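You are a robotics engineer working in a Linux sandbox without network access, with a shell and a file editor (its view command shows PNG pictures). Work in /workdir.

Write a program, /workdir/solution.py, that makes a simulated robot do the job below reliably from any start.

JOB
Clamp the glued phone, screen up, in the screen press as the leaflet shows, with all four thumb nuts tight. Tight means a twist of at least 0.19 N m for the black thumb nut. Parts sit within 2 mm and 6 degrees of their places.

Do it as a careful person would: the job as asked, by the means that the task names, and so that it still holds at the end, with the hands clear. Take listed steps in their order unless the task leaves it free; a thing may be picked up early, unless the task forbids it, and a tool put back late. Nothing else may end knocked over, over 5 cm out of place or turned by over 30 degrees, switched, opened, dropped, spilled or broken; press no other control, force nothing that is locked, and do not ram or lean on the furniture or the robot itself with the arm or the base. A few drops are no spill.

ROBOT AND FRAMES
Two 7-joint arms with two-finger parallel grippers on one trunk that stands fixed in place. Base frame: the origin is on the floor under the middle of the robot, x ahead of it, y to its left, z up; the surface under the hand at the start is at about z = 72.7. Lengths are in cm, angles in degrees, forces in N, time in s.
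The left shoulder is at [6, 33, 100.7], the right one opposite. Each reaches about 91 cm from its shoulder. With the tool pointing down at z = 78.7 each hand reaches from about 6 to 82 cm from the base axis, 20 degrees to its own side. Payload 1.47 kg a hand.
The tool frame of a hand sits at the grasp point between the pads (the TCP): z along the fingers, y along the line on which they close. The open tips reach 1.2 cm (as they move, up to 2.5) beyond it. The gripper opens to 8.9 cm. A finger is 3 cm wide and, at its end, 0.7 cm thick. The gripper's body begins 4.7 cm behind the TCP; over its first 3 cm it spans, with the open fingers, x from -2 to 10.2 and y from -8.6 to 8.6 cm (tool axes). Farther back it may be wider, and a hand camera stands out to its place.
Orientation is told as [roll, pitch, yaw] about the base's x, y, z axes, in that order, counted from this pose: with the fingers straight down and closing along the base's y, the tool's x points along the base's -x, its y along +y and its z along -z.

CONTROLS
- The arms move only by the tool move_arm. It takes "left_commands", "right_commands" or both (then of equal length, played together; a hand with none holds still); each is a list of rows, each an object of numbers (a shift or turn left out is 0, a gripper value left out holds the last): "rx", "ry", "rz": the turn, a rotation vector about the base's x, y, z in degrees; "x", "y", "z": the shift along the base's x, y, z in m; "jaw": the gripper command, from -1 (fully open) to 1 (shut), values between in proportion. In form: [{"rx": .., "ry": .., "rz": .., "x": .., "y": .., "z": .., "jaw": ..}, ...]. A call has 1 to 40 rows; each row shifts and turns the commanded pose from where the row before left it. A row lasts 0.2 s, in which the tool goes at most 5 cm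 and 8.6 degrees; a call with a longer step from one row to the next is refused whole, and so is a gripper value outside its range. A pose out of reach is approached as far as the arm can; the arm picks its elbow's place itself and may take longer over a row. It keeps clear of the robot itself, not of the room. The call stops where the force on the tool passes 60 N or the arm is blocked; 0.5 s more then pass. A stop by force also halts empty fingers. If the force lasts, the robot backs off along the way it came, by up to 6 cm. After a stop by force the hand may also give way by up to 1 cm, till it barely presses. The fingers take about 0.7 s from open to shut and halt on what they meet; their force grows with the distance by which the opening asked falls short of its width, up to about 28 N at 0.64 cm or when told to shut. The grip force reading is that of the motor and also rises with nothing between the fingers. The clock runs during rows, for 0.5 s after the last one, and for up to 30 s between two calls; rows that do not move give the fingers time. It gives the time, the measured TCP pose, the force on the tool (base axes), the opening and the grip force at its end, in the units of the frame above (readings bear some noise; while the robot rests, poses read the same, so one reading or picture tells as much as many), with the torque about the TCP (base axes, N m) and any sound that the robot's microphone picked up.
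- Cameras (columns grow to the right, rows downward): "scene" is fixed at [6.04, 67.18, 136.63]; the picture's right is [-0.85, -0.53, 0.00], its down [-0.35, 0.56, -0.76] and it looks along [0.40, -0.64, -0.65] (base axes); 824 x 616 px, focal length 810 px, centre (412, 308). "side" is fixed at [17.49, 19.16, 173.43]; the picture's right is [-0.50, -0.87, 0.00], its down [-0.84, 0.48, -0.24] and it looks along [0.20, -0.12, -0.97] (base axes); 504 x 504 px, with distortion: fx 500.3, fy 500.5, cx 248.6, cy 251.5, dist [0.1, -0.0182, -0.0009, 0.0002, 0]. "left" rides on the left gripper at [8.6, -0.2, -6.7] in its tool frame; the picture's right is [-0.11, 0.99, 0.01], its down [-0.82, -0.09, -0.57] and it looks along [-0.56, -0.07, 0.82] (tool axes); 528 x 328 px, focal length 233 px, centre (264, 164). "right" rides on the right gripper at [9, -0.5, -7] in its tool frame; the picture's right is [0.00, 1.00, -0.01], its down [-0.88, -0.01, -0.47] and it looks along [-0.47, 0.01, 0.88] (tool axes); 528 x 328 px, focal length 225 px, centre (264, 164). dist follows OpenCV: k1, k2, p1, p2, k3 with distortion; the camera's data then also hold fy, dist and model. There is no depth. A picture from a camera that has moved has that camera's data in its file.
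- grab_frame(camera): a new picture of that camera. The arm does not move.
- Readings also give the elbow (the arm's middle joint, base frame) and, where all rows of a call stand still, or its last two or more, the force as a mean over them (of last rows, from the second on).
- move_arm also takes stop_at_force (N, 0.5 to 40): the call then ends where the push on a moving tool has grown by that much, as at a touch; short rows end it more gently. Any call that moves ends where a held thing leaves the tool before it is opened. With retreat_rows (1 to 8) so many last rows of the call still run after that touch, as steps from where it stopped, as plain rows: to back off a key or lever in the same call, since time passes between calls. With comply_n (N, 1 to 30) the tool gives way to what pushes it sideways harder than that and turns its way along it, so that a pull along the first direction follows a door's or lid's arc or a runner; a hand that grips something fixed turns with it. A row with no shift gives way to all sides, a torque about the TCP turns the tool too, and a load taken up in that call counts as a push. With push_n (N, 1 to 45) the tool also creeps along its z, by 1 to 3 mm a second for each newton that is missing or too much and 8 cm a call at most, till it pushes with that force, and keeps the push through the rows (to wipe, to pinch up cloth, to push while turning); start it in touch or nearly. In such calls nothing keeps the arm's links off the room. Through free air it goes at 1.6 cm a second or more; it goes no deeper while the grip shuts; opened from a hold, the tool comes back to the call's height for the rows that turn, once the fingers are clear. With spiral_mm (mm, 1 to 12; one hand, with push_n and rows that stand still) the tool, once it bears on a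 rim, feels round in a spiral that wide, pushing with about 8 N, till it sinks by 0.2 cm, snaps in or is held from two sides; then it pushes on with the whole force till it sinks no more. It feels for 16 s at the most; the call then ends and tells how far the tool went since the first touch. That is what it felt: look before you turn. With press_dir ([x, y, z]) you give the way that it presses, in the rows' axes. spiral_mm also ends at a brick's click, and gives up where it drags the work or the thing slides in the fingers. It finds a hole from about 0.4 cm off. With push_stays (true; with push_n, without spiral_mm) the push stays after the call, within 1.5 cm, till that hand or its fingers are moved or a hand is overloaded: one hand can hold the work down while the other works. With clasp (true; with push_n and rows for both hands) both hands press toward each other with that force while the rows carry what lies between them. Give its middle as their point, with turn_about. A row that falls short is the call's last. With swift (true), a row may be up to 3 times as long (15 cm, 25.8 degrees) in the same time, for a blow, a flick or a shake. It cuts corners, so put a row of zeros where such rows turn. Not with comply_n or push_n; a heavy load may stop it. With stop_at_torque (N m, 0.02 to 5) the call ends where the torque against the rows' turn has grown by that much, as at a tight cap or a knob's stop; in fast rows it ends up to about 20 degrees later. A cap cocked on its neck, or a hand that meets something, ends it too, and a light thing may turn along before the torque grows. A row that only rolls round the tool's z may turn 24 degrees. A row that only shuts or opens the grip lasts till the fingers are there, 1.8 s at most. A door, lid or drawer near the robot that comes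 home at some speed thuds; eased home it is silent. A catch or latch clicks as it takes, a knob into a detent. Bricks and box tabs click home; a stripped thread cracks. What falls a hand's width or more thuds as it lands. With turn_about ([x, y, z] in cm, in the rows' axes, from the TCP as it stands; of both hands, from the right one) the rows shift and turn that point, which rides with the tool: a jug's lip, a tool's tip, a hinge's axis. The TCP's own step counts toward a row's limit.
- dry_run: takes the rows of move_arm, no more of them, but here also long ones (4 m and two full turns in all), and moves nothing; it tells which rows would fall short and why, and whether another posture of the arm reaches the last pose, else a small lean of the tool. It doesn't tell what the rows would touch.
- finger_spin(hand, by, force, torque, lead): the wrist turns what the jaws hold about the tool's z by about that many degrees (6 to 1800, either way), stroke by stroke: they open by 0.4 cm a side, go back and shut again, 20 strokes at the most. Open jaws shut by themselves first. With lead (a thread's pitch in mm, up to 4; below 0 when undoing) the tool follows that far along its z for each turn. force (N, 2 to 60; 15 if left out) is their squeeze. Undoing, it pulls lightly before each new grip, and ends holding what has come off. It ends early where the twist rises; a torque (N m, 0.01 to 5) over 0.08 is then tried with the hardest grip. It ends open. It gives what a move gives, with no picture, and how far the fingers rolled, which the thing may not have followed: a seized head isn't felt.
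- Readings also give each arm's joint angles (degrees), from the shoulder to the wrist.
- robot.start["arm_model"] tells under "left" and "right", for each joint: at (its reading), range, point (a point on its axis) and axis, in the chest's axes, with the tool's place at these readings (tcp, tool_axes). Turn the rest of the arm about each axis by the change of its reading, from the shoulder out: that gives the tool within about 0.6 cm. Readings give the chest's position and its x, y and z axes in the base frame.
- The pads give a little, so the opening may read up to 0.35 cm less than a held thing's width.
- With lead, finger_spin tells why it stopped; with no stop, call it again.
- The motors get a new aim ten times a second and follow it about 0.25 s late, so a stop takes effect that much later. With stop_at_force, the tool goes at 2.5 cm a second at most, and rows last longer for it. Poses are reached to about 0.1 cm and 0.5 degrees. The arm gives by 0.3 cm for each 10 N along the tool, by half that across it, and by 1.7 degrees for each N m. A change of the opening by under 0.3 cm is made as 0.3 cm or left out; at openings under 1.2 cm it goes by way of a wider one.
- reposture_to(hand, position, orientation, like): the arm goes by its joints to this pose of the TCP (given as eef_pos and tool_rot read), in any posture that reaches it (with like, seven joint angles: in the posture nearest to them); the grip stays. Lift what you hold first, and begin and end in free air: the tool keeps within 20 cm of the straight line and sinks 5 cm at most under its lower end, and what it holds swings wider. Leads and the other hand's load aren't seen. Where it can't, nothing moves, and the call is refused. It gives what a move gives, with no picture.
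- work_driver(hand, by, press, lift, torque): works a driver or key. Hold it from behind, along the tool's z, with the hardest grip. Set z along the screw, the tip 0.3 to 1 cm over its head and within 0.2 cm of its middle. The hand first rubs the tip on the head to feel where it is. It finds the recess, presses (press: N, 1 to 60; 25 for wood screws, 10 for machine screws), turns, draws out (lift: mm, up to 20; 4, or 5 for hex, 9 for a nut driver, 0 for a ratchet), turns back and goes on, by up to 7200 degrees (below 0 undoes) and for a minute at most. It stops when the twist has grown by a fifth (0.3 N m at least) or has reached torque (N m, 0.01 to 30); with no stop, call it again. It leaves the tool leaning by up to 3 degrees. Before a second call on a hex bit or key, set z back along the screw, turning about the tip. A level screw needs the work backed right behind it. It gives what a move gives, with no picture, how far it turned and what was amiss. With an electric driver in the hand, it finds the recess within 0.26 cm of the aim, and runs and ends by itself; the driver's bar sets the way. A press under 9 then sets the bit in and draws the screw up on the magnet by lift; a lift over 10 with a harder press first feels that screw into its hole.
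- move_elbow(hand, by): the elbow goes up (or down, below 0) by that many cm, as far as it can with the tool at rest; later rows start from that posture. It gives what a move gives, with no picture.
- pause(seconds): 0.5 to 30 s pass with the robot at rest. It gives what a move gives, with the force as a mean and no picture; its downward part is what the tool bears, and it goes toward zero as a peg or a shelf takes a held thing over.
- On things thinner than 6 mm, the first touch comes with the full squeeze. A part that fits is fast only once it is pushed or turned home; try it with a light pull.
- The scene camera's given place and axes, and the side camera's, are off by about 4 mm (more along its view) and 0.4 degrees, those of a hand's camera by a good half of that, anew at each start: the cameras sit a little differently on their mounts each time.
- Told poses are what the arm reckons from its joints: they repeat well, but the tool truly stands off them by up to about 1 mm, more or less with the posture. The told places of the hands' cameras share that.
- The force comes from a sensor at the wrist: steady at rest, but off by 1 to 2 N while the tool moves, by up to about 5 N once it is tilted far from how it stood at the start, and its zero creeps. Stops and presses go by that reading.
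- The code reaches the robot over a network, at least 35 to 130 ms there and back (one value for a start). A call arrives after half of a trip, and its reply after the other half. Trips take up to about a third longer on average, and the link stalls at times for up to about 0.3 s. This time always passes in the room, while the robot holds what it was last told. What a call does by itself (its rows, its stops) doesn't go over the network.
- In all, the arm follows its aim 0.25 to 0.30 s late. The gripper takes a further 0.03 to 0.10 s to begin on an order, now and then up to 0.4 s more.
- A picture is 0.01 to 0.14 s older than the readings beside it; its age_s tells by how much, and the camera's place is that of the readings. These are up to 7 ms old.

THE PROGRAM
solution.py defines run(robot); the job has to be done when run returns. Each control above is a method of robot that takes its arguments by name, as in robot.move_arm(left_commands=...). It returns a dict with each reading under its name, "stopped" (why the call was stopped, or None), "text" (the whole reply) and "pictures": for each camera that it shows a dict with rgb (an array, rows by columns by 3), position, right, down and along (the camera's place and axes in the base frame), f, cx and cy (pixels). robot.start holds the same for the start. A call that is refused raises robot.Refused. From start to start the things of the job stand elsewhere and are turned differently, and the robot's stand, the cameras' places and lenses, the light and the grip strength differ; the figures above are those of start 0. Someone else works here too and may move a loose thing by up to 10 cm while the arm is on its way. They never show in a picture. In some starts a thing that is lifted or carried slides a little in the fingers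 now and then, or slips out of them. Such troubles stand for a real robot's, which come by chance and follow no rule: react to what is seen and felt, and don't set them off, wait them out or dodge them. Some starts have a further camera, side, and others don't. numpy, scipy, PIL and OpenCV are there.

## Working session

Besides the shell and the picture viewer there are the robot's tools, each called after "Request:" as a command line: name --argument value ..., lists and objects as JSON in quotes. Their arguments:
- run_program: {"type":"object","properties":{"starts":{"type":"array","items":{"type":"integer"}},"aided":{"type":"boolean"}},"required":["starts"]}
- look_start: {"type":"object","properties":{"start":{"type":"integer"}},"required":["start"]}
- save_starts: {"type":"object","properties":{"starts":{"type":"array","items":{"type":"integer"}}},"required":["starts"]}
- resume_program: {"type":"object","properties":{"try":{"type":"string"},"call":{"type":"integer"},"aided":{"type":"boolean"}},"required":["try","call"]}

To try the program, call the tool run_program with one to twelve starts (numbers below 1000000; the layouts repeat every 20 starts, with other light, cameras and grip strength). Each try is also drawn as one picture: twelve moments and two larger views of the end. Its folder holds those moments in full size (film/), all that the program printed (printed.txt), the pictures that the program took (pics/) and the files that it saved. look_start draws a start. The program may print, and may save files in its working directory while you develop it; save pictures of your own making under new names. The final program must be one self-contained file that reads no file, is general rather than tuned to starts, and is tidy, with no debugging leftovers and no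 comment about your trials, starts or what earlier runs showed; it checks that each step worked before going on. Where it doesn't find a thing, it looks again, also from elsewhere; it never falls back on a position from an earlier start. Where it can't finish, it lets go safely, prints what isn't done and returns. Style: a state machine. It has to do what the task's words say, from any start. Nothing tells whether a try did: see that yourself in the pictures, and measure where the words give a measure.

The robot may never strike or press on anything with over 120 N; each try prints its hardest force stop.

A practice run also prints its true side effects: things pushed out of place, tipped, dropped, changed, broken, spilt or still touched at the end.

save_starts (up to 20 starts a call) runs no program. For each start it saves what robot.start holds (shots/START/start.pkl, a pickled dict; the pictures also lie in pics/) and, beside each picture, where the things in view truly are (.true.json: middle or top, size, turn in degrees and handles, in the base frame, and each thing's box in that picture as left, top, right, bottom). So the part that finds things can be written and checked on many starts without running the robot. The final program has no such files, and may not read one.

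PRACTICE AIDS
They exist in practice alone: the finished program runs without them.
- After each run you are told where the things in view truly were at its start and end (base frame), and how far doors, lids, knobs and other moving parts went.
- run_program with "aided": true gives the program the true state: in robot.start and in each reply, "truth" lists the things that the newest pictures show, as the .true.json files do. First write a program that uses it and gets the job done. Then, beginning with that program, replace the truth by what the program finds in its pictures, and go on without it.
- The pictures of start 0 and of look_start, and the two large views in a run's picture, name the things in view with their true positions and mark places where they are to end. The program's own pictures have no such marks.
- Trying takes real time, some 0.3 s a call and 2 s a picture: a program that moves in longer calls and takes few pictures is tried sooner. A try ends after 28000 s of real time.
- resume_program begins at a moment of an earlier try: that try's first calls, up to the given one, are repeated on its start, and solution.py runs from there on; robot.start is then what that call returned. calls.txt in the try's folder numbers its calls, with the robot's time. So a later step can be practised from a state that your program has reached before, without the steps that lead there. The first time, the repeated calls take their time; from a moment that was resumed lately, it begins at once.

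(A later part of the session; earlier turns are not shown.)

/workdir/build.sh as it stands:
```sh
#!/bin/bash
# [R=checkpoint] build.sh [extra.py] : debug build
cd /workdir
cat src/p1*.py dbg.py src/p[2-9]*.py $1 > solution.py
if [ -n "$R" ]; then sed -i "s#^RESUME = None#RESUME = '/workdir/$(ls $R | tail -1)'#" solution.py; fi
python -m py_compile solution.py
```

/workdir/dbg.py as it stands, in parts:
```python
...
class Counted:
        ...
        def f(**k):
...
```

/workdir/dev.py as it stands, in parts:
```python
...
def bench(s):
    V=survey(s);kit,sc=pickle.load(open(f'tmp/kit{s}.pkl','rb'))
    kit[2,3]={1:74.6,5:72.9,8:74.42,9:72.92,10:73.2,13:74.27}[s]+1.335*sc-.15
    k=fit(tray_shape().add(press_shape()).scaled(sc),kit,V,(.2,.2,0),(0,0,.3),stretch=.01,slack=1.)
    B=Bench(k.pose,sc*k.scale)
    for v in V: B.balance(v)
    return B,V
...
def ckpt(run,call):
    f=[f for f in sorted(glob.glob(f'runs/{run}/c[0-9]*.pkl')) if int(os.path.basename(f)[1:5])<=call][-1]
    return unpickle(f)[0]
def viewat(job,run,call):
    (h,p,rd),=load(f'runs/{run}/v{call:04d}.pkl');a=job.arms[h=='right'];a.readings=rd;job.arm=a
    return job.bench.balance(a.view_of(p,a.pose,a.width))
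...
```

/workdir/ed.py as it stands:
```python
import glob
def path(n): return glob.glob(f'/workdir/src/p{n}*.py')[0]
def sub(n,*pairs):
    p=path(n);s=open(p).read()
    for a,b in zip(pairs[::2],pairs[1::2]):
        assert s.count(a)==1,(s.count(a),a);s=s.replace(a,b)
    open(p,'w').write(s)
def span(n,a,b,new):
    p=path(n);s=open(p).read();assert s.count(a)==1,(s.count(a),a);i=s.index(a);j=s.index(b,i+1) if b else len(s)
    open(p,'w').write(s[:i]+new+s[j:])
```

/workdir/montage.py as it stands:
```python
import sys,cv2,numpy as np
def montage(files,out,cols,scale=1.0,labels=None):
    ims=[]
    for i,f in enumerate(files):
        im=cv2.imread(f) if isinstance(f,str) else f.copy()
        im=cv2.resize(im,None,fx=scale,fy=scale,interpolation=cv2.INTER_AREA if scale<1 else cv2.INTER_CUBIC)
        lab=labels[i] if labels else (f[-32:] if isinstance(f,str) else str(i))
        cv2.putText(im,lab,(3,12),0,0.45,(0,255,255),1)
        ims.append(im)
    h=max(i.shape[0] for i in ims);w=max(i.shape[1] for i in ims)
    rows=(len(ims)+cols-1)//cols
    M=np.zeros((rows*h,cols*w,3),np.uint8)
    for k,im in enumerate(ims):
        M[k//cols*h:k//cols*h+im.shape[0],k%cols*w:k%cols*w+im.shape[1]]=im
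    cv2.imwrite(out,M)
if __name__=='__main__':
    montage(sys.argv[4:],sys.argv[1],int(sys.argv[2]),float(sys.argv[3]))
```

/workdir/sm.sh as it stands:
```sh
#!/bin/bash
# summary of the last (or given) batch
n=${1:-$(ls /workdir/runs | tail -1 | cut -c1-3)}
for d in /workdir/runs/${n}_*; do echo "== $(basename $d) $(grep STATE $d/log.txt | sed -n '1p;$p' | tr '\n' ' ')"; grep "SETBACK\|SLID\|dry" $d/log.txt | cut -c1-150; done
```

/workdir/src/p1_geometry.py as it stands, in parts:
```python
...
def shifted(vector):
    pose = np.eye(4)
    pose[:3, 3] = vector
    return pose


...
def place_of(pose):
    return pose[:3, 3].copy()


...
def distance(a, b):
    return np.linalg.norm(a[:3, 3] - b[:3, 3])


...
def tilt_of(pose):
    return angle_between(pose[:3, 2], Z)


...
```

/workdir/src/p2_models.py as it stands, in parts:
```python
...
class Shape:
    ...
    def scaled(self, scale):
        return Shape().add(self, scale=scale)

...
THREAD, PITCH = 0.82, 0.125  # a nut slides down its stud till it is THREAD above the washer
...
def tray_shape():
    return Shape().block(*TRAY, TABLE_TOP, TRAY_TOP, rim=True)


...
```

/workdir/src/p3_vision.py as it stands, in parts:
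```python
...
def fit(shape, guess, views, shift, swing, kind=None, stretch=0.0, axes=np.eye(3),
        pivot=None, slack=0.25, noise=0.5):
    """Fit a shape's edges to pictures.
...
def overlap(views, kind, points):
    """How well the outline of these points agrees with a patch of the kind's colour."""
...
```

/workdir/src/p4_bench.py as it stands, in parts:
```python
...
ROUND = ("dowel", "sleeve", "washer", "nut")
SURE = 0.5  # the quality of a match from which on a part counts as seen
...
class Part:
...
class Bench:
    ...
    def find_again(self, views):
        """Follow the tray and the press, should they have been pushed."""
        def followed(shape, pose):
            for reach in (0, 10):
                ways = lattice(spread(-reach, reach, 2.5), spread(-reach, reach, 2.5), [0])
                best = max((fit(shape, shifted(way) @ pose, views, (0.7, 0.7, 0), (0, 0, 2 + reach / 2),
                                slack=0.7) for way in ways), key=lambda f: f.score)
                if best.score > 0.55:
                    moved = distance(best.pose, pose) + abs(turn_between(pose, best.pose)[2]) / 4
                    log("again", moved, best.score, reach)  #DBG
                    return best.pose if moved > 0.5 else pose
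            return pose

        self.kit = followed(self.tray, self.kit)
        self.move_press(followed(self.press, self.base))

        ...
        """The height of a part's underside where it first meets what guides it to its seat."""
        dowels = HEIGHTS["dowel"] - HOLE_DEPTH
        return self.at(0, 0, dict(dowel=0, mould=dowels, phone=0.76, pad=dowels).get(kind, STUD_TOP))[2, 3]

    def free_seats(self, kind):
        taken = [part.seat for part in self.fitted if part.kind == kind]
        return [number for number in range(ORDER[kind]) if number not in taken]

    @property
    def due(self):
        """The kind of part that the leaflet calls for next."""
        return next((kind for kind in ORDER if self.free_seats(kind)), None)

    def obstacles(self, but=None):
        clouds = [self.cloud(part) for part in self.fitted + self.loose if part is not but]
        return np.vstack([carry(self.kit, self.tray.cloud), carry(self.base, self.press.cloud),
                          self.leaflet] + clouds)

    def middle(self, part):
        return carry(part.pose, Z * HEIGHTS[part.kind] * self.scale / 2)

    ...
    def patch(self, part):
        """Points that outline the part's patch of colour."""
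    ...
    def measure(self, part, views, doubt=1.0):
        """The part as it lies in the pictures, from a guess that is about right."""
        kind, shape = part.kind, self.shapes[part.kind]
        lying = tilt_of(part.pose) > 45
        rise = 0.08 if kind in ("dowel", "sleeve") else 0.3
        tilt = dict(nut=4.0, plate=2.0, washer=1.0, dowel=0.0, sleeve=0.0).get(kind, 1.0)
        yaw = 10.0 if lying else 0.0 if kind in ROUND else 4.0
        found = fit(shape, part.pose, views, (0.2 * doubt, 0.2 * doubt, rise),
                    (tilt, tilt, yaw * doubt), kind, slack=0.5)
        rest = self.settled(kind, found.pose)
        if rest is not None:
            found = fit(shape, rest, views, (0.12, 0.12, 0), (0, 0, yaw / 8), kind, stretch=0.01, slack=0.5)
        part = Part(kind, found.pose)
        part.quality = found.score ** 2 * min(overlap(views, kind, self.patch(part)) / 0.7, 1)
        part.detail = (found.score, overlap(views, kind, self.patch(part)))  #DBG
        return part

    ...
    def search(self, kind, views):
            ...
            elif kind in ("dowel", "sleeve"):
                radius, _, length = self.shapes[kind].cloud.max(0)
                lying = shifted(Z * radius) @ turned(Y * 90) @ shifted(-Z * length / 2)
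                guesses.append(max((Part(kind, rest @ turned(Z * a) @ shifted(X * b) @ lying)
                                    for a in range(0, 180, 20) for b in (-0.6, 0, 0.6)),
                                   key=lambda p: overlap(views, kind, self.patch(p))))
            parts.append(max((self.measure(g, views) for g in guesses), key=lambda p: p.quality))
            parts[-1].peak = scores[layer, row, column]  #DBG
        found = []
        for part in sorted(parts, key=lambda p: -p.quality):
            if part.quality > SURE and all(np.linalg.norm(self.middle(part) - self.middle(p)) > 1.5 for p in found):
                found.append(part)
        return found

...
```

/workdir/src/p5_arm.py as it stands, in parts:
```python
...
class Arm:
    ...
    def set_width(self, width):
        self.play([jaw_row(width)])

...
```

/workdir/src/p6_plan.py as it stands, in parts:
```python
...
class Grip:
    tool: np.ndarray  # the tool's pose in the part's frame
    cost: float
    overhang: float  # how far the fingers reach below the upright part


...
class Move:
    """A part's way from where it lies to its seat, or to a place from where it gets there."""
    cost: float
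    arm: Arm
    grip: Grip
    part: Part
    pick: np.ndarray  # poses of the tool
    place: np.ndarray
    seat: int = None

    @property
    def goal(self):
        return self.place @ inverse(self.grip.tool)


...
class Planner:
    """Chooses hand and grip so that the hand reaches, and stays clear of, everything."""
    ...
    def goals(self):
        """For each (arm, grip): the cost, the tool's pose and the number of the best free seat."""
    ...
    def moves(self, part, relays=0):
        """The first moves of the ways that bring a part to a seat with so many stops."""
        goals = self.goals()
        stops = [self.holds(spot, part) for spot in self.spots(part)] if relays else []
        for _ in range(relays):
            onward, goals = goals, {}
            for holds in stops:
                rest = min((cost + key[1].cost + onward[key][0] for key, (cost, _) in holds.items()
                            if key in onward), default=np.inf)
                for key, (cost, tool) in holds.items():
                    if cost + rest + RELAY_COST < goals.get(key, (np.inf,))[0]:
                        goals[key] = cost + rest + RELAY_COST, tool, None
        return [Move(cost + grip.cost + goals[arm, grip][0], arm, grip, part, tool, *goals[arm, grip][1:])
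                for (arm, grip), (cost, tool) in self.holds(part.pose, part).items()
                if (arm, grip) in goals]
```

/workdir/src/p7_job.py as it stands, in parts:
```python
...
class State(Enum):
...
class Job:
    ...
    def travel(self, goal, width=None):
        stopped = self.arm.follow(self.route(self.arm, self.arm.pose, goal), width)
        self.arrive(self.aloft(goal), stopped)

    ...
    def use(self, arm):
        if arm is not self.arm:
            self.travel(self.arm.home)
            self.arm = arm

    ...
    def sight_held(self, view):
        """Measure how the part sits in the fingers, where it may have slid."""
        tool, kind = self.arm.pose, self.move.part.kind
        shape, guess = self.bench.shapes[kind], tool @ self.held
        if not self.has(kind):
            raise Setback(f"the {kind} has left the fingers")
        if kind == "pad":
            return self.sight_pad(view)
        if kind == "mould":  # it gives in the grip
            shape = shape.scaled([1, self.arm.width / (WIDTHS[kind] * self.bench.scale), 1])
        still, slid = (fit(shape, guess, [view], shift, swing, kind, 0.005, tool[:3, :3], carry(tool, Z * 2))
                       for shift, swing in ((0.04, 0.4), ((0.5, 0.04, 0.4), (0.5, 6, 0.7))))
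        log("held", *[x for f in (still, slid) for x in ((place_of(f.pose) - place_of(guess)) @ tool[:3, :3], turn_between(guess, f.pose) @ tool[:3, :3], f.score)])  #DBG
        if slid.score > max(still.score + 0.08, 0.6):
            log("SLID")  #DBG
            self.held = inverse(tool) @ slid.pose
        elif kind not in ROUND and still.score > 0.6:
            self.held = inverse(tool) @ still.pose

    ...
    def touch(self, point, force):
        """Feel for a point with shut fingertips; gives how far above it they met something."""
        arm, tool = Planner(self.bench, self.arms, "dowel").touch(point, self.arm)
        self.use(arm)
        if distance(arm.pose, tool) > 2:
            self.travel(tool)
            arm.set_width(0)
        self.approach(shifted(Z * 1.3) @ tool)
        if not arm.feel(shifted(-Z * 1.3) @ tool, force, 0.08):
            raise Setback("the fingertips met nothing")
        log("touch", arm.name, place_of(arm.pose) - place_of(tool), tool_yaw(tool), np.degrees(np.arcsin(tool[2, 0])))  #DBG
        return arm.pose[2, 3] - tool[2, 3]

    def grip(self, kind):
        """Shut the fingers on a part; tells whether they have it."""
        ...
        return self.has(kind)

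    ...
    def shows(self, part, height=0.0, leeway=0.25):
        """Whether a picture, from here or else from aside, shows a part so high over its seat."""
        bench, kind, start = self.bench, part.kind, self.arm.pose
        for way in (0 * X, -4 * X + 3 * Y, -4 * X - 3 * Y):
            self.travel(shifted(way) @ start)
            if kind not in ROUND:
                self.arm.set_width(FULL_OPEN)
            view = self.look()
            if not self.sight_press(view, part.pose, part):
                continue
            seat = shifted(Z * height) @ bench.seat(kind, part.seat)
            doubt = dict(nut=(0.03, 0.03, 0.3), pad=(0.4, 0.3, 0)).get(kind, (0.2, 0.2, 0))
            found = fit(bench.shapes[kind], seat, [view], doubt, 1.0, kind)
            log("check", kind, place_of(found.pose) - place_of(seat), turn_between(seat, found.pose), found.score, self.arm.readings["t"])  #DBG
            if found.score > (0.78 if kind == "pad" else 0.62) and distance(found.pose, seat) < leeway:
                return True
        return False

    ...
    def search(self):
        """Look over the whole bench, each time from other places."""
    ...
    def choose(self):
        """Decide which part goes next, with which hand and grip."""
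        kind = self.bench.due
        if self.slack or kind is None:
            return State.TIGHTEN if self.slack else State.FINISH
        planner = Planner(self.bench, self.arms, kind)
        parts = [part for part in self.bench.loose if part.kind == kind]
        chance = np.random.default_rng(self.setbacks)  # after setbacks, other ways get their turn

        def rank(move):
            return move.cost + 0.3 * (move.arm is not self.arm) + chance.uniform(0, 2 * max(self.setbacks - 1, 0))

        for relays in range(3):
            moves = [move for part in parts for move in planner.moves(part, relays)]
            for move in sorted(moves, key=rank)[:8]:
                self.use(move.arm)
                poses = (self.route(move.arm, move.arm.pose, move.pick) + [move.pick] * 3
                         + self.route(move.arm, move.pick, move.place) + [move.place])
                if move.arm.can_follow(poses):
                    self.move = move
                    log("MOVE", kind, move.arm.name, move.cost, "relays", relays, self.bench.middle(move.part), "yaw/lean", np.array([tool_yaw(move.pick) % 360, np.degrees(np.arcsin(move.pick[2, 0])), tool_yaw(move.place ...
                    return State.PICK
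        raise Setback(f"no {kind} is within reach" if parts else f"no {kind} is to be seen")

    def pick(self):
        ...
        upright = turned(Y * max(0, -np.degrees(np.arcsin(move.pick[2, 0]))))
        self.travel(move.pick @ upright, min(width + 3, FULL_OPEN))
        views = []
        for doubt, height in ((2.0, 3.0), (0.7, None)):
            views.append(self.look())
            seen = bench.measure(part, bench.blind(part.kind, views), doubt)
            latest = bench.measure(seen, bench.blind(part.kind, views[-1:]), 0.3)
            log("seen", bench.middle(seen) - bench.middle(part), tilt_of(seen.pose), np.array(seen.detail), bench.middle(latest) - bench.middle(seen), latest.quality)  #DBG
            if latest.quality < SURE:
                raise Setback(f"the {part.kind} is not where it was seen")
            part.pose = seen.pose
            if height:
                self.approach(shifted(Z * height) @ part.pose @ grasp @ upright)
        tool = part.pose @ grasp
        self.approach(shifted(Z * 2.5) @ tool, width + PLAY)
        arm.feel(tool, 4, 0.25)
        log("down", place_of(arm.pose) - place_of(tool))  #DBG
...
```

View /workdir/tmp/m.png

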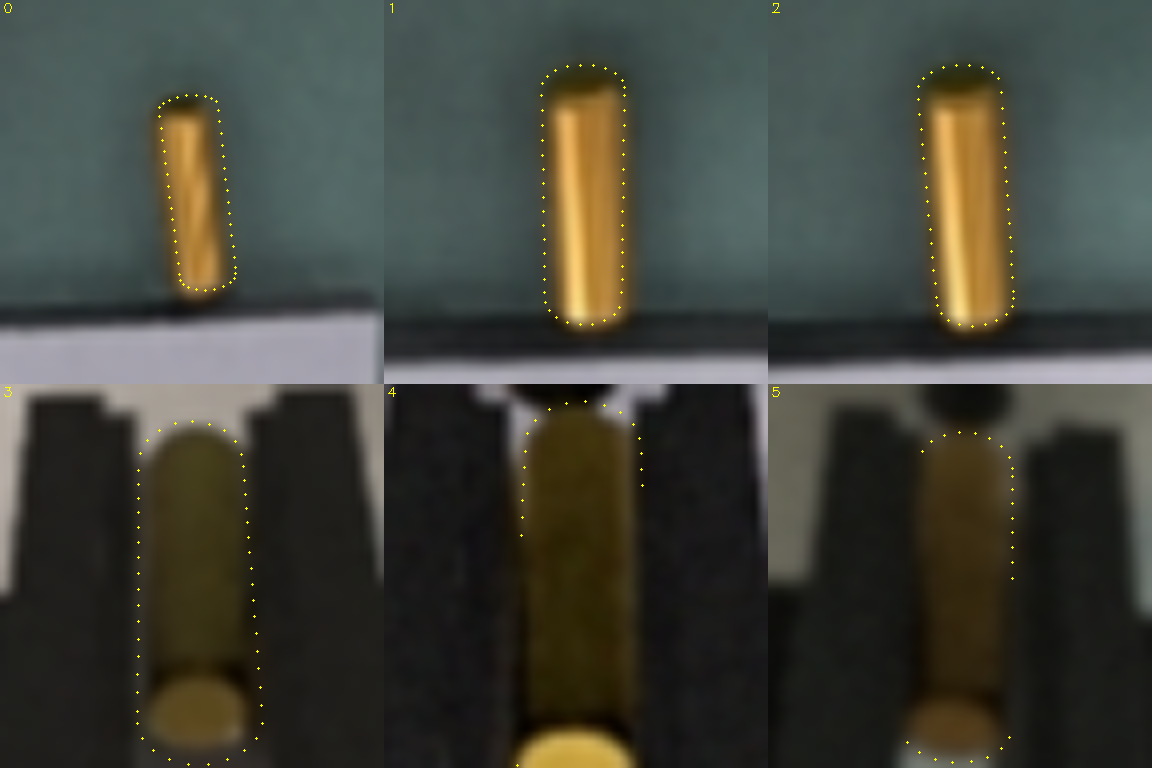

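```bash
cd /workdir && python - <<'EOF'
from ed import *
sub(4,'''        part.quality = found.score ** 2 * min(overlap(views, kind, self.patch(part)) / 0.7, 1)
        part.detail = (found.score, overlap(views, kind, self.patch(part)))  #DBG
''','''        colour = overlap(views, kind, self.patch(part))
        outline = max(found.score, colour) if kind in ("dowel", "sleeve") else found.score  # they gleam
        part.quality = outline ** 2 * min(colour / 0.7, 1)
        part.detail = (found.score, colour)  #DBG
''','''        found = []
        for part in sorted(parts''','''        for number in self.free_seats(kind) if kind == self.due and kind in ROUND else ():
            seat = shifted(Z * THREAD * (kind == "nut")) @ self.seat(kind, number)
            parts += [self.measure(Part(kind, shifted(Z * up) @ seat), views) for up in (0, 0.4)]
        found = []
        for part in sorted(parts''','''    def obstacles(self, but=None):''','''    def seat_of(self, part):
        """The number of the free seat in or on which a round part stands, else None."""
        for number in self.free_seats(part.kind) if part.kind in ROUND and tilt_of(part.pose) < 10 else ():
            way = place_of(part.pose) - place_of(self.seat(part.kind, number))
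            if np.linalg.norm(way[:2]) < 0.4 and way[2] < dict(dowel=1.0, nut=1.2).get(part.kind, 0.3):
                return number
        return None

    def obstacles(self, but=None):''')
sub(7,'''        if distance(arm.pose, tool) > 2:
            self.travel(tool)
            arm.set_width(0)
''','''        if distance(arm.pose, tool) > 2 or arm.width > 0.2:
            self.travel(tool)
            arm.set_width(0)
''','if latest.quality < SURE:','if latest.quality < 0.8 * SURE:',
'''        chance = np.random''','''        for part in parts:
            if self.bench.seat_of(part) is not None:
                self.move = Move(part, seat=self.bench.seat_of(part))
                return State.PRESS_HOME if kind == "dowel" else State.CHECK
        chance = np.random''','''        if kind == "pad":
            self.use(move.arm)
            self.travel(move.place)
''','','''        bench, kind, start = self.bench, part.kind, self.arm.pose
''','''        bench, kind, start = self.bench, part.kind, self.arm.pose
        if np.linalg.norm((start - part.pose)[:2, 3]) > 4:
            arm, start = Planner(bench, self.arms, kind).touch(place_of(part.pose) + 5 * Z, self.arm)
            self.use(arm)
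''','if slid.score > max(still.score + 0.08, 0.6):','if slid.score > max(still.score + 0.12, 0.6):')
span(6,'    cost: float\n    arm: Arm','    @property\n    def goal','''    part: Part
    cost: float = 0.0
    arm: Arm = None
    grip: Grip = None
    pick: np.ndarray = None  # poses of the tool
    place: np.ndarray = None
    seat: int = None

''')
sub(6,'Move(cost + grip.cost + goals[arm, grip][0], arm, grip, part, tool,','Move(part, cost + grip.cost + goals[arm, grip][0], arm, grip, tool,')
EOF
cat > t14.py <<'EOF'
from dev import *
r,a,b=sys.argv[1],int(sys.argv[2]),int(sys.argv[3])
job=ckpt(r,a);B=job.bench
V=[viewat(job,r,int(f[-8:-4])) for f in sorted(glob.glob(f'runs/{r}/v*.pkl')) if a<int(f[-8:-4])<=b]
for S,P in ((B.tray,B.kit),(tray_shape().scaled(B.scale),B.kit),(B.press,B.base)):
  for sl,z in ((0.7,0),(1.5,0.1)):
    t=time.time();f=fit(S,P,V,(0.7,0.7,z),(0,0,2),slack=sl);print(len(V),place_of(f.pose)-place_of(P),round(f.score,2),round(time.time()-t,2))
t=time.time();print([(B.middle(p),round(p.quality,2),B.seat_of(p)) for p in B.search('dowel',V)],time.time()-t)
EOF
python t14.py 031_start1 74 90; python t14.py 031_start17 124 140
```

```text
8 [ 0.26 -0.38  0.  ] 0.54 1.06
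8 [ 0.93 -0.87 -0.08] 0.32 1.02
8 [ 0.28 -0.22  0.  ] 0.8 0.14
8 [0.12 0.16 0.2 ] 0.89 0.14
8 [0.12 0.08 0.  ] 0.86 0.33
8 [-0.01  0.22  0.03] 0.82 0.35
[(array([81.73, -1.8 , 75.85]), np.float64(0.87), None), (array([62.49, -5.03, 76.44]), np.float64(0.54), 1)] 1.2921996116638184
8 [ 0.08 -0.16  0.  ] 0.51 0.97
8 [-0.38 -0.18 -0.07] 0.49 0.93
8 [-0.02 -0.06  0.  ] 0.86 0.11
8 [-0.06 -0.1   0.31] 0.93 0.11
8 [ 0.17 -0.02  0.  ] 0.8 0.31
8 [-0.11  0.15  0.09] 0.78 0.29
[(array([62.76, -3.07, 76.77]), np.float64(0.69), 0)] 0.84627366065979
```

```bash
cd /workdir && python - <<'EOF'
from ed import *
sub(4,'followed(self.tray, self.kit)','followed(tray_shape().scaled(self.scale), self.kit)','if best.score > 0.55:','if best.score > 0.6:')
EOF
./build.sh
```

```text
(no output)
```

Request:
run_program --starts '[1,13,8,17,9,2,3,6]'

```text
start 1: the program ran to its end; ended at 489 s after 232 calls; force stops 0; side effects: none; picture: runs/032_start1/film.png
truly, at the start (base frame, cm): brass dowel middle [52.6, -2.2, 75.9], turned 177.0 degrees; brass dowel middle [81.5, -1.7, 75.9], turned 37.0 degrees; blue mould middle [71.9, 8.3, 75.8], turned 93.0 degrees; glued phone middle [71.6, 17.1, 75.8], turned 82.0 degrees; foam pad middle [73.0, 25.0, 75.7], turned -95.0 degrees; clear pressure plate middle [71.8, -22.7, 76.9], turned -20.0 degrees; red stop sleeve middle [52.3, 17.2, 74.7], turned 146.0 degrees; white washer middle [60.6, -15.5, 75.6], turned 77.0 degrees; red stop sleeve middle [53.3, 21.1, 74.7], turned 20.0 degrees; white washer middle [60.1, -21.7, 75.6], turned -103.0 degrees; red stop sleeve middle [62.9, 16.2, 75.5], turned 178.0 degrees; white washer middle [59.6, -27.8, 75.6], turned -82.0 degrees; red stop sleeve middle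 [56.5, 29.2, 75.5], turned 133.0 degrees; white washer middle [59.2, -34.0, 75.6], turned 71.0 degrees; black thumb nut middle [56.3, -41.0, 74.5], turned 91.0 degrees; black thumb nut middle [52.0, -13.6, 75.3], turned -36.0 degrees
truly, at the end (base frame, cm): brass dowel middle [62.4, -5.0, 76.4], turned 148.0 degrees; brass dowel middle [76.7, -6.1, 76.4], turned 70.0 degrees; blue mould middle [69.5, -5.5, 76.4], turned 85.0 degrees; glued phone middle [62.6, 8.5, 75.0], turned -5.0 degrees; foam pad middle [73.0, 25.0, 75.7], turned -95.0 degrees; clear pressure plate middle [71.8, -22.7, 76.9], turned -20.0 degrees; red stop sleeve middle [52.3, 17.2, 74.7], turned 146.0 degrees; white washer middle [60.7, -15.5, 75.6], turned 77.0 degrees; red stop sleeve middle [53.3, 21.1, 74.7], turned 20.0 degrees; white washer middle [60.1, -21.7, 75.6], turned -103.0 degrees; red stop sleeve middle [62.9, 16.2, 75.5], turned 178.0 degrees; white washer middle [59.7, -27.8, 75.6], turned -82.0 degrees; red stop sleeve middle [56.5, 29.2, 75.5], turned 133.0 degrees; white washer middle [59.2, -34.0, 75.6], turned 71.0 degrees; black thumb nut middle [56.3, -41.0, 74.5], turned 91.0 degrees; black thumb nut middle [52.0, -13.6, 75.3], turned -36.0 degrees
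insert: the mould did not go down
pick: something is in the way of the fingers at the phone
pick: something is in the way of the fingers at the phone
pick: something is in the way of the fingers at the phone
Not done: 1 x phone to fit, 1 x pad to fit, 4 x sleeve to fit, 1 x plate to fit, 4 x washer to fit, 4 x nut to fit.

start 13: the program ran to its end; ended at 780 s after 438 calls; force stops 1, the hardest at 63 N; side effects: none; picture: runs/032_start13/film.png
truly, at the start (base frame, cm): brass dowel middle [38.6, -8.7, 75.6], turned -147.0 degrees; brass dowel middle [34.6, -41.7, 74.8], turned 166.0 degrees; blue mould middle [52.7, 3.6, 75.4], turned 77.0 degrees; glued phone middle [53.6, 12.9, 75.4], turned -113.0 degrees; foam pad middle [56.0, 22.5, 75.3], turned -98.0 degrees; clear pressure plate middle [49.4, -35.0, 76.1], turned 110.0 degrees; red stop sleeve middle [65.4, -7.2, 74.3], turned 75.0 degrees; white washer middle [41.5, -17.1, 75.2], turned -117.0 degrees; red stop sleeve middle [43.5, 23.4, 75.2], turned 73.0 degrees; white washer middle [40.7, -23.1, 75.2], turned 60.0 degrees; red stop sleeve middle [39.4, 16.2, 75.2], turned -155.0 degrees; white washer middle [39.9, -29.1, 75.2], turned 83.0 degrees; red stop sleeve middle [34.6, 9.4, 74.4], turned 126.0 degrees; white washer middle [38.9, -35.2, 75.2], turned -107.0 degrees; black thumb nut middle [51.2, -17.6, 75.0], turned 115.0 degrees; black thumb nut middle [29.8, -35.1, 75.0], turned -99.0 degrees
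truly, at the end (base frame, cm): brass dowel middle [43.8, -6.7, 76.1], turned -104.0 degrees; brass dowel middle [57.9, -8.6, 76.1], turned -115.0 degrees; blue mould middle [50.8, -7.7, 76.0], turned 82.0 degrees; glued phone middle [50.8, -7.6, 76.5], turned -98.0 degrees; foam pad middle [50.9, -7.7, 77.2], turned -98.0 degrees; clear pressure plate middle [49.4, -35.0, 76.1], turned 110.0 degrees; red stop sleeve middle [65.4, -7.2, 74.3], turned 75.0 degrees; white washer middle [41.5, -17.1, 75.2], turned -117.0 degrees; red stop sleeve middle [43.6, 23.4, 75.2], turned 73.0 degrees; white washer middle [40.7, -23.1, 75.2], turned 60.0 degrees; red stop sleeve middle [39.4, 16.2, 75.2], turned -155.0 degrees; white washer middle [39.9, -29.1, 75.2], turned 83.0 degrees; red stop sleeve middle [34.6, 9.4, 74.4], turned 126.0 degrees; white washer middle [38.9, -35.2, 75.2], turned -107.0 degrees; black thumb nut middle [51.3, -17.6, 75.0], turned 115.0 degrees; black thumb nut middle [29.8, -35.1, 75.0], turned -99.0 degrees
pick: the mould did not come up
insert: the mould did not go down
pick: the sleeve is not where it was seen
pick: the sleeve is not where it was seen
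pick: the sleeve is not where it was seen
Not done: 4 x sleeve to fit, 1 x plate to fit, 4 x washer to fit, 4 x nut to fit.

start 8: the program ran to its end; ended at 368 s after 164 calls; force stops 0; side effects: none; picture: runs/032_start8/film.png
truly, at the start (base frame, cm): brass dowel middle [37.1, 14.5, 75.7], turned 151.0 degrees; brass dowel middle [33.4, -51.5, 74.1], turned -180.0 degrees; blue mould middle [52.3, -6.2, 75.6], turned 69.0 degrees; glued phone middle [54.0, 1.8, 75.6], turned 74.0 degrees; foam pad middle [53.8, 10.8, 75.5], turned -95.0 degrees; clear pressure plate middle [53.6, -41.5, 76.4], turned 143.0 degrees; red stop sleeve middle [35.3, 18.6, 74.6], turned 69.0 degrees; white washer middle [41.9, -27.8, 75.4], turned 83.0 degrees; red stop sleeve middle [57.4, 17.1, 74.6], turned -140.0 degrees; white washer middle [41.4, -33.6, 75.4], turned 88.0 degrees; red stop sleeve middle [43.4, 7.3, 75.4], turned 73.0 degrees; white washer middle [40.9, -39.4, 75.4], turned -92.0 degrees; red stop sleeve middle [33.7, 5.9, 74.6], turned 123.0 degrees; white washer middle [40.4, -45.2, 75.4], turned 67.0 degrees; black thumb nut middle [36.4, -31.8, 75.3], turned 130.0 degrees; black thumb nut middle [29.1, -46.8, 74.4], turned 112.0 degrees
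truly, at the end (base frame, cm): brass dowel middle [43.6, -17.7, 76.2], turned 122.0 degrees; brass dowel middle [31.3, -60.4, 74.1], turned -5.0 degrees; blue mould middle [52.3, -6.2, 75.6], turned 69.0 degrees; glued phone middle [54.0, 1.8, 75.6], turned 74.0 degrees; foam pad middle [53.8, 10.8, 75.5], turned -95.0 degrees; clear pressure plate middle [53.9, -41.8, 76.4], turned 142.0 degrees; red stop sleeve middle [35.3, 18.6, 74.6], turned 69.0 degrees; white washer middle [41.9, -27.8, 75.4], turned 83.0 degrees; red stop sleeve middle [57.4, 17.1, 74.6], turned -140.0 degrees; white washer middle [41.4, -33.6, 75.4], turned 88.0 degrees; red stop sleeve middle [43.4, 7.3, 75.4], turned 73.0 degrees; white washer middle [40.9, -39.4, 75.4], turned -92.0 degrees; red stop sleeve middle [33.7, 5.9, 74.6], turned 123.0 degrees; white washer middle [40.4, -45.2, 75.4], turned 67.0 degrees; black thumb nut middle [36.4, -31.8, 75.3], turned 130.0 degrees; black thumb nut middle [29.1, -46.8, 74.4], turned 112.0 degrees
pick: the dowel is not where it was seen
set_aside: stopped in row 22 (right hand): the force on the tool changed by as much as was asked; the commanded
set_aside: stopped in row 22 (right hand): the force on the tool changed by as much as was asked; the commanded
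Not done: 1 x dowel to fit, 1 x mould to fit, 1 x phone to fit, 1 x pad to fit, 4 x sleeve to fit, 1 x plate to fit, 4 x washer to fit, 4 x nut to fit.

start 17: the program ran to its end; ended at 1652 s after 860 calls; force stops 0; side effects: none; picture: runs/032_start17/film.png
truly, at the start (base frame, cm): brass dowel middle [37.8, -19.6, 75.5], turned 146.0 degrees; brass dowel middle [50.4, 18.5, 75.5], turned 29.0 degrees; blue mould middle [59.4, 10.2, 75.4], turned 87.0 degrees; glued phone middle [59.2, 18.1, 75.4], turned -97.0 degrees; foam pad middle [59.9, 28.4, 75.3], turned -96.0 degrees; clear pressure plate middle [58.7, -17.7, 76.5], turned 83.0 degrees; red stop sleeve middle [41.7, 1.4, 75.1], turned 6.0 degrees; white washer middle [46.5, -12.2, 75.2], turned -78.0 degrees; red stop sleeve middle [39.3, 4.6, 75.1], turned -108.0 degrees; white washer middle [45.8, -18.4, 75.2], turned -118.0 degrees; red stop sleeve middle [48.9, 12.5, 75.1], turned -146.0 degrees; white washer middle [45.1, -24.5, 75.2], turned -92.0 degrees; red stop sleeve middle [48.8, 24.0, 75.1], turned -109.0 degrees; white washer middle [44.5, -30.7, 75.2], turned 92.0 degrees; black thumb nut middle [39.3, 20.5, 74.2], turned -33.0 degrees; black thumb nut middle [41.9, -34.3, 74.9], turned 141.0 degrees
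truly, at the end (base frame, cm): brass dowel middle [48.5, -1.4, 76.0], turned -177.0 degrees; brass dowel middle [62.8, -3.0, 76.1], turned -21.0 degrees; blue mould middle [55.6, -2.2, 76.0], turned 84.0 degrees; glued phone middle [55.6, -2.2, 76.5], turned -96.0 degrees; foam pad middle [55.7, -2.2, 77.2], turned -96.0 degrees; clear pressure plate middle [55.7, -2.1, 79.0], turned 84.0 degrees; red stop sleeve middle [49.4, -6.4, 76.5], turned -55.0 degrees; white washer middle [61.9, 2.1, 78.5], turned -65.0 degrees; red stop sleeve middle [50.4, 3.2, 76.5], turned -165.0 degrees; white washer middle [50.5, 3.2, 78.5], turned -43.0 degrees; red stop sleeve middle [62.0, 2.0, 76.5], turned 141.0 degrees; white washer middle [49.4, -6.3, 78.5], turned -19.0 degrees; red stop sleeve middle [61.0, -7.6, 76.5], turned 160.0 degrees; white washer middle [60.9, -7.5, 78.5], turned 33.0 degrees; black thumb nut middle [49.4, -6.3, 79.4], turned -57.0 degrees; black thumb nut middle [61.9, 2.0, 79.4], turned -144.0 degrees
insert: the mould did not go down
The phone is clamped.

start 9: the program ran to its end; ended at 569 s after 284 calls; force stops 0; side effects: none; picture: runs/032_start9/film.png
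truly, at the start (base frame, cm): brass dowel middle [38.3, -15.1, 74.2], turned -18.0 degrees; brass dowel middle [31.9, 6.7, 73.4], turned -29.0 degrees; blue mould middle [51.2, 10.2, 74.0], turned 102.0 degrees; glued phone middle [51.4, 18.6, 74.0], turned 104.0 degrees; foam pad middle [48.3, 25.9, 73.9], turned -80.0 degrees; clear pressure plate middle [57.8, -17.9, 75.1], turned 25.0 degrees; red stop sleeve middle [62.0, 22.2, 72.9], turned 101.0 degrees; white washer middle [46.8, -14.0, 73.8], turned -65.0 degrees; red stop sleeve middle [62.3, 14.1, 73.1], turned 29.0 degrees; white washer middle [47.9, -19.7, 73.8], turned 97.0 degrees; red stop sleeve middle [41.7, 14.1, 73.8], turned 100.0 degrees; white washer middle [48.9, -25.4, 73.8], turned -65.0 degrees; red stop sleeve middle [32.8, 1.4, 73.1], turned -117.0 degrees; white washer middle [49.9, -31.0, 73.8], turned 108.0 degrees; black thumb nut middle [42.6, -29.1, 73.6], turned -70.0 degrees; black thumb nut middle [56.0, -32.8, 73.6], turned -98.0 degrees
truly, at the end (base frame, cm): brass dowel middle [45.9, -3.9, 74.6], turned 25.0 degrees; brass dowel middle [59.1, -1.6, 74.6], turned -6.0 degrees; blue mould middle [52.5, -2.7, 74.6], turned 100.0 degrees; glued phone middle [52.6, -2.7, 75.1], turned -80.0 degrees; foam pad middle [52.5, -2.8, 75.7], turned -80.0 degrees; clear pressure plate middle [57.8, -17.9, 75.1], turned 25.0 degrees; red stop sleeve middle [62.0, 22.2, 72.9], turned 101.0 degrees; white washer middle [46.9, -14.0, 73.8], turned -65.0 degrees; red stop sleeve middle [62.3, 14.1, 73.1], turned 29.0 degrees; white washer middle [47.9, -19.7, 73.8], turned 97.0 degrees; red stop sleeve middle [41.7, 14.1, 73.8], turned 100.0 degrees; white washer middle [48.9,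 -25.4, 73.8], turned -65.0 degrees; red stop sleeve middle [32.8, 1.4, 73.1], turned -117.0 degrees; white washer middle [49.9, -31.0, 73.8], turned 108.0 degrees; black thumb nut middle [42.7, -29.1, 73.6], turned -70.0 degrees; black thumb nut middle [56.0, -32.8, 73.6], turned -98.0 degrees
pick: the sleeve is not where it was seen
pick: the sleeve is not where it was seen
pick: the sleeve is not where it was seen
Not done: 4 x sleeve to fit, 1 x plate to fit, 4 x washer to fit, 4 x nut to fit.

start 2: the program ran to its end; ended at 686 s after 372 calls; force stops 0; side effects: none; picture: runs/032_start2/film.png
truly, at the start (base frame, cm): brass dowel middle [42.9, 41.3, 74.2], turned 165.0 degrees; brass dowel middle [31.1, 13.6, 75.0], turned 164.0 degrees; blue mould middle [48.1, 18.9, 74.8], turned 96.0 degrees; glued phone middle [48.7, 27.3, 74.8], turned 94.0 degrees; foam pad middle [48.8, 35.5, 74.7], turned -91.0 degrees; clear pressure plate middle [49.4, -11.3, 75.9], turned -13.0 degrees; red stop sleeve middle [28.9, 9.5, 73.8], turned 91.0 degrees; white washer middle [39.6, -4.6, 74.6], turned 90.0 degrees; red stop sleeve middle [36.3, 42.1, 73.8], turned 4.0 degrees; white washer middle [39.5, -10.6, 74.6], turned -77.0 degrees; red stop sleeve middle [60.7, 24.5, 73.8], turned -124.0 degrees; white washer middle [39.5, -16.6, 74.6], turned -91.0 degrees; red stop sleeve middle [29.8, 26.8, 73.8], turned -50.0 degrees; white washer middle [39.4, -22.5, 74.6], turned 98.0 degrees; black thumb nut middle [37.4, 16.8, 74.4], turned 61.0 degrees; black thumb nut middle [31.0, -26.2, 74.4], turned -178.0 degrees
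truly, at the end (base frame, cm): brass dowel middle [54.3, 5.6, 75.5], turned 89.0 degrees; brass dowel middle [40.5, 5.7, 75.4], turned 134.0 degrees; blue mould middle [47.4, 5.7, 75.4], turned 89.0 degrees; glued phone middle [47.5, 5.6, 75.9], turned -91.0 degrees; foam pad middle [47.3, 5.7, 76.5], turned -90.0 degrees; clear pressure plate middle [49.4, -11.3, 75.9], turned -13.0 degrees; red stop sleeve middle [41.9, 1.1, 75.9], turned 121.0 degrees; white washer middle [39.6, -4.6, 74.6], turned 90.0 degrees; red stop sleeve middle [36.3, 42.1, 73.8], turned 4.0 degrees; white washer middle [39.5, -10.6, 74.6], turned -77.0 degrees; red stop sleeve middle [60.7, 24.5, 73.8], turned -124.0 degrees; white washer middle [39.5, -16.6, 74.6], turned -91.0 degrees; red stop sleeve middle [29.8, 26.8, 73.8], turned -50.0 degrees; white washer middle [39.4, -22.5, 74.6], turned 98.0 degrees; black thumb nut middle [37.4, 16.8, 74.4], turned 61.0 degrees; black thumb nut middle [31.0, -26.2, 74.4], turned -178.0 degrees
choose: no dowel is to be seen
pick: the sleeve is not where it was seen
pick: the sleeve is not where it was seen
pick: the sleeve is not where it was seen
pick: the sleeve is not where it was seen
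Not done: 3 x sleeve to fit, 1 x plate to fit, 4 x washer to fit, 4 x nut to fit.

start 3: the program ran to its end; ended at 770 s after 398 calls; force stops 0; side effects: none; picture: runs/032_start3/film.png
truly, at the start (base frame, cm): brass dowel middle [41.9, 0.3, 75.9], turned 132.0 degrees; brass dowel middle [42.9, 16.2, 75.9], turned 28.0 degrees; blue mould middle [57.4, 8.2, 75.8], turned 96.0 degrees; glued phone middle [58.0, 16.1, 75.8], turned 96.0 degrees; foam pad middle [54.0, 24.4, 75.7], turned -76.0 degrees; clear pressure plate middle [67.0, -21.0, 76.9], turned -93.0 degrees; red stop sleeve middle [49.9, -29.9, 75.6], turned -1.0 degrees; white washer middle [55.4, -18.1, 75.6], turned -83.0 degrees; red stop sleeve middle [66.4, 17.4, 75.6], turned 158.0 degrees; white washer middle [56.9, -24.0, 75.6], turned -57.0 degrees; red stop sleeve middle [39.0, 18.1, 75.6], turned -67.0 degrees; white washer middle [58.3, -29.9, 75.6], turned 110.0 degrees; red stop sleeve middle [38.3, 22.5, 75.6], turned 99.0 degrees; white washer middle [60.0, -35.9, 75.6], turned -80.0 degrees; black thumb nut middle [50.4, -16.9, 75.3], turned 122.0 degrees; black thumb nut middle [44.0, -5.1, 75.3], turned -93.0 degrees
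truly, at the end (base frame, cm): brass dowel middle [53.7, -7.5, 76.4], turned 161.0 degrees; brass dowel middle [67.5, -4.0, 76.4], turned 89.0 degrees; blue mould middle [60.6, -5.7, 76.4], turned -76.0 degrees; glued phone middle [60.6, -5.6, 76.9], turned -76.0 degrees; foam pad middle [60.7, -5.8, 77.6], turned -76.0 degrees; clear pressure plate middle [60.5, -5.7, 79.4], turned 104.0 degrees; red stop sleeve middle [56.2, -11.7, 76.9], turned 104.0 degrees; white washer middle [55.4, -18.1, 75.6], turned -83.0 degrees; red stop sleeve middle [67.3, -9.0, 76.9], turned 43.0 degrees; white washer middle [56.9, -24.0, 75.6], turned -57.0 degrees; red stop sleeve middle [65.0, 0.2, 76.9], turned -112.0 degrees; white washer middle [58.4, -29.9, 75.6], turned 110.0 degrees; red stop sleeve middle [53.8, -2.5, 76.9], turned 38.0 degrees; white washer middle [60.0, -35.9, 75.6], turned -80.0 degrees; black thumb nut middle [50.4, -16.9, 75.3], turned 122.0 degrees; black thumb nut middle [44.0, -5.1, 75.3], turned -93.0 degrees
pick: the sleeve is not where it was seen
choose: no washer is to be seen
choose: no washer is to be seen
choose: no washer is to be seen
Not done: 4 x washer to fit, 4 x nut to fit.

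start 6: the program ran to its end; ended at 2011 s after 1091 calls; force stops 0; side effects: none; picture: runs/032_start6/film.png
truly, at the start (base frame, cm): brass dowel middle [42.3, 10.3, 75.2], turned 64.0 degrees; brass dowel middle [56.9, -35.7, 75.2], turned -67.0 degrees; blue mould middle [60.1, 3.3, 75.1], turned 89.0 degrees; glued phone middle [60.1, 12.5, 75.1], turned 88.0 degrees; foam pad middle [59.7, 20.3, 75.0], turned -92.0 degrees; clear pressure plate middle [60.5, -25.6, 76.2], turned 89.0 degrees; red stop sleeve middle [40.4, 20.2, 74.1], turned 15.0 degrees; white washer middle [49.4, -21.0, 74.9], turned 96.0 degrees; red stop sleeve middle [69.1, -13.3, 74.8], turned 52.0 degrees; white washer middle [49.2, -27.2, 74.9], turned -92.0 degrees; red stop sleeve middle [44.3, 0.7, 74.8], turned 166.0 degrees; white washer middle [49.1, -33.2, 74.9], turned -108.0 degrees; red stop sleeve middle [49.4, 24.3, 74.8], turned -115.0 degrees; white washer middle [48.9, -39.4, 74.9], turned 77.0 degrees; black thumb nut middle [40.8, -15.9, 74.6], turned 147.0 degrees; black thumb nut middle [41.3, -24.1, 74.6], turned 60.0 degrees
truly, at the end (base frame, cm): brass dowel middle [65.2, -11.1, 75.7], turned 76.0 degrees; brass dowel middle [50.9, -10.5, 75.7], turned -16.0 degrees; blue mould middle [58.1, -10.8, 75.7], turned 87.0 degrees; glued phone middle [58.1, -10.8, 76.2], turned -92.0 degrees; foam pad middle [58.0, -10.8, 76.9], turned -92.0 degrees; clear pressure plate middle [58.1, -10.9, 78.7], turned 88.0 degrees; red stop sleeve middle [64.0, -6.3, 76.2], turned -61.0 degrees; white washer middle [63.9, -6.3, 78.2], turned 80.0 degrees; red stop sleeve middle [63.6, -15.8, 76.2], turned 141.0 degrees; white washer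 middle [63.6, -15.8, 78.2], turned -91.0 degrees; red stop sleeve middle [52.1, -15.3, 76.2], turned -113.0 degrees; white washer middle [52.4, -5.8, 78.2], turned -20.0 degrees; red stop sleeve middle [52.5, -5.8, 76.2], turned 169.0 degrees; white washer middle [52.1, -15.3, 78.2], turned 77.0 degrees; black thumb nut middle [52.5, -5.8, 79.1], turned 177.0 degrees; black thumb nut middle [52.1, -15.3, 79.1], turned 158.0 degrees
insert: the mould did not go down
pick: the sleeve is not where it was seen
pick: the sleeve is not where it was seen
tighten: the hand fell short
The phone is clamped.
```

```bash
cd /workdir; ./sm.sh
```

```text
== 032_start1 [0] STATE SURVEY 0.0 21:36:20 [229] STATE FINISH 478.4 21:51:08 
[129] SETBACK the mould did not go down 
[175] SETBACK something is in the way of the fingers at the phone 
[202] SETBACK something is in the way of the fingers at the phone 
[229] SETBACK something is in the way of the fingers at the phone 
== 032_start13 [0] STATE SURVEY 0.0 21:36:19 [435] STATE FINISH 773.9 22:01:57 
[122] SETBACK the mould did not come up 
[228] SETBACK the mould did not go down 
[389] SETBACK the sleeve is not where it was seen 
[412] SETBACK the sleeve is not where it was seen 
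[435] SETBACK the sleeve is not where it was seen 
== 032_start17 [0] STATE SURVEY 0.0 21:37:11 [857] STATE FINISH 1643.3 22:48:00 
[202] SETBACK the mould did not go down 
[205] SLID
[413] SLID
== 032_start2 [0] STATE SURVEY 0.0 21:36:18 [369] STATE FINISH 679.8 21:57:21 
[64] SLID
[75] SETBACK no dowel is to be seen 
[272] SETBACK the sleeve is not where it was seen 
[323] SETBACK the sleeve is not where it was seen 
[346] SETBACK the sleeve is not where it was seen 
[369] SETBACK the sleeve is not where it was seen 
== 032_start3 [0] STATE SURVEY 0.0 21:37:02 [395] STATE FINISH 760.7 22:03:07 
[273] SETBACK the sleeve is not where it was seen 
[304] SLID
[357] SETBACK no washer is to be seen 
[376] SETBACK no washer is to be seen 
[395] SETBACK no washer is to be seen 
== 032_start6 [0] STATE SURVEY 0.0 21:36:19 [1088] STATE FINISH 2001.4 22:59:08 
[194] SETBACK the mould did not go down 
[436] SETBACK the sleeve is not where it was seen 
[459] SETBACK the sleeve is not where it was seen 
[490] SLID
[850] SETBACK the hand fell short 
== 032_start8 [0] STATE SURVEY 0.0 21:37:27 [157] STATE FINISH 340.7 21:45:19 
[87] SETBACK the dowel is not where it was seen 
[120] SETBACK stopped in row 22 (right hand): the force on the tool changed by as much as was asked; the commanded pose now lies on the row's line, as
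[157] SETBACK stopped in row 22 (right hand): the force on the tool changed by as much as was asked; the commanded pose now lies on the row's line, as
== 032_start9 [0] STATE SURVEY 0.0 21:37:23 [281] STATE FINISH 562.0 21:55:47 
[237] SETBACK the sleeve is not where it was seen 
[259] SETBACK the sleeve is not where it was seen 
[281] SETBACK the sleeve is not where it was seen 
```

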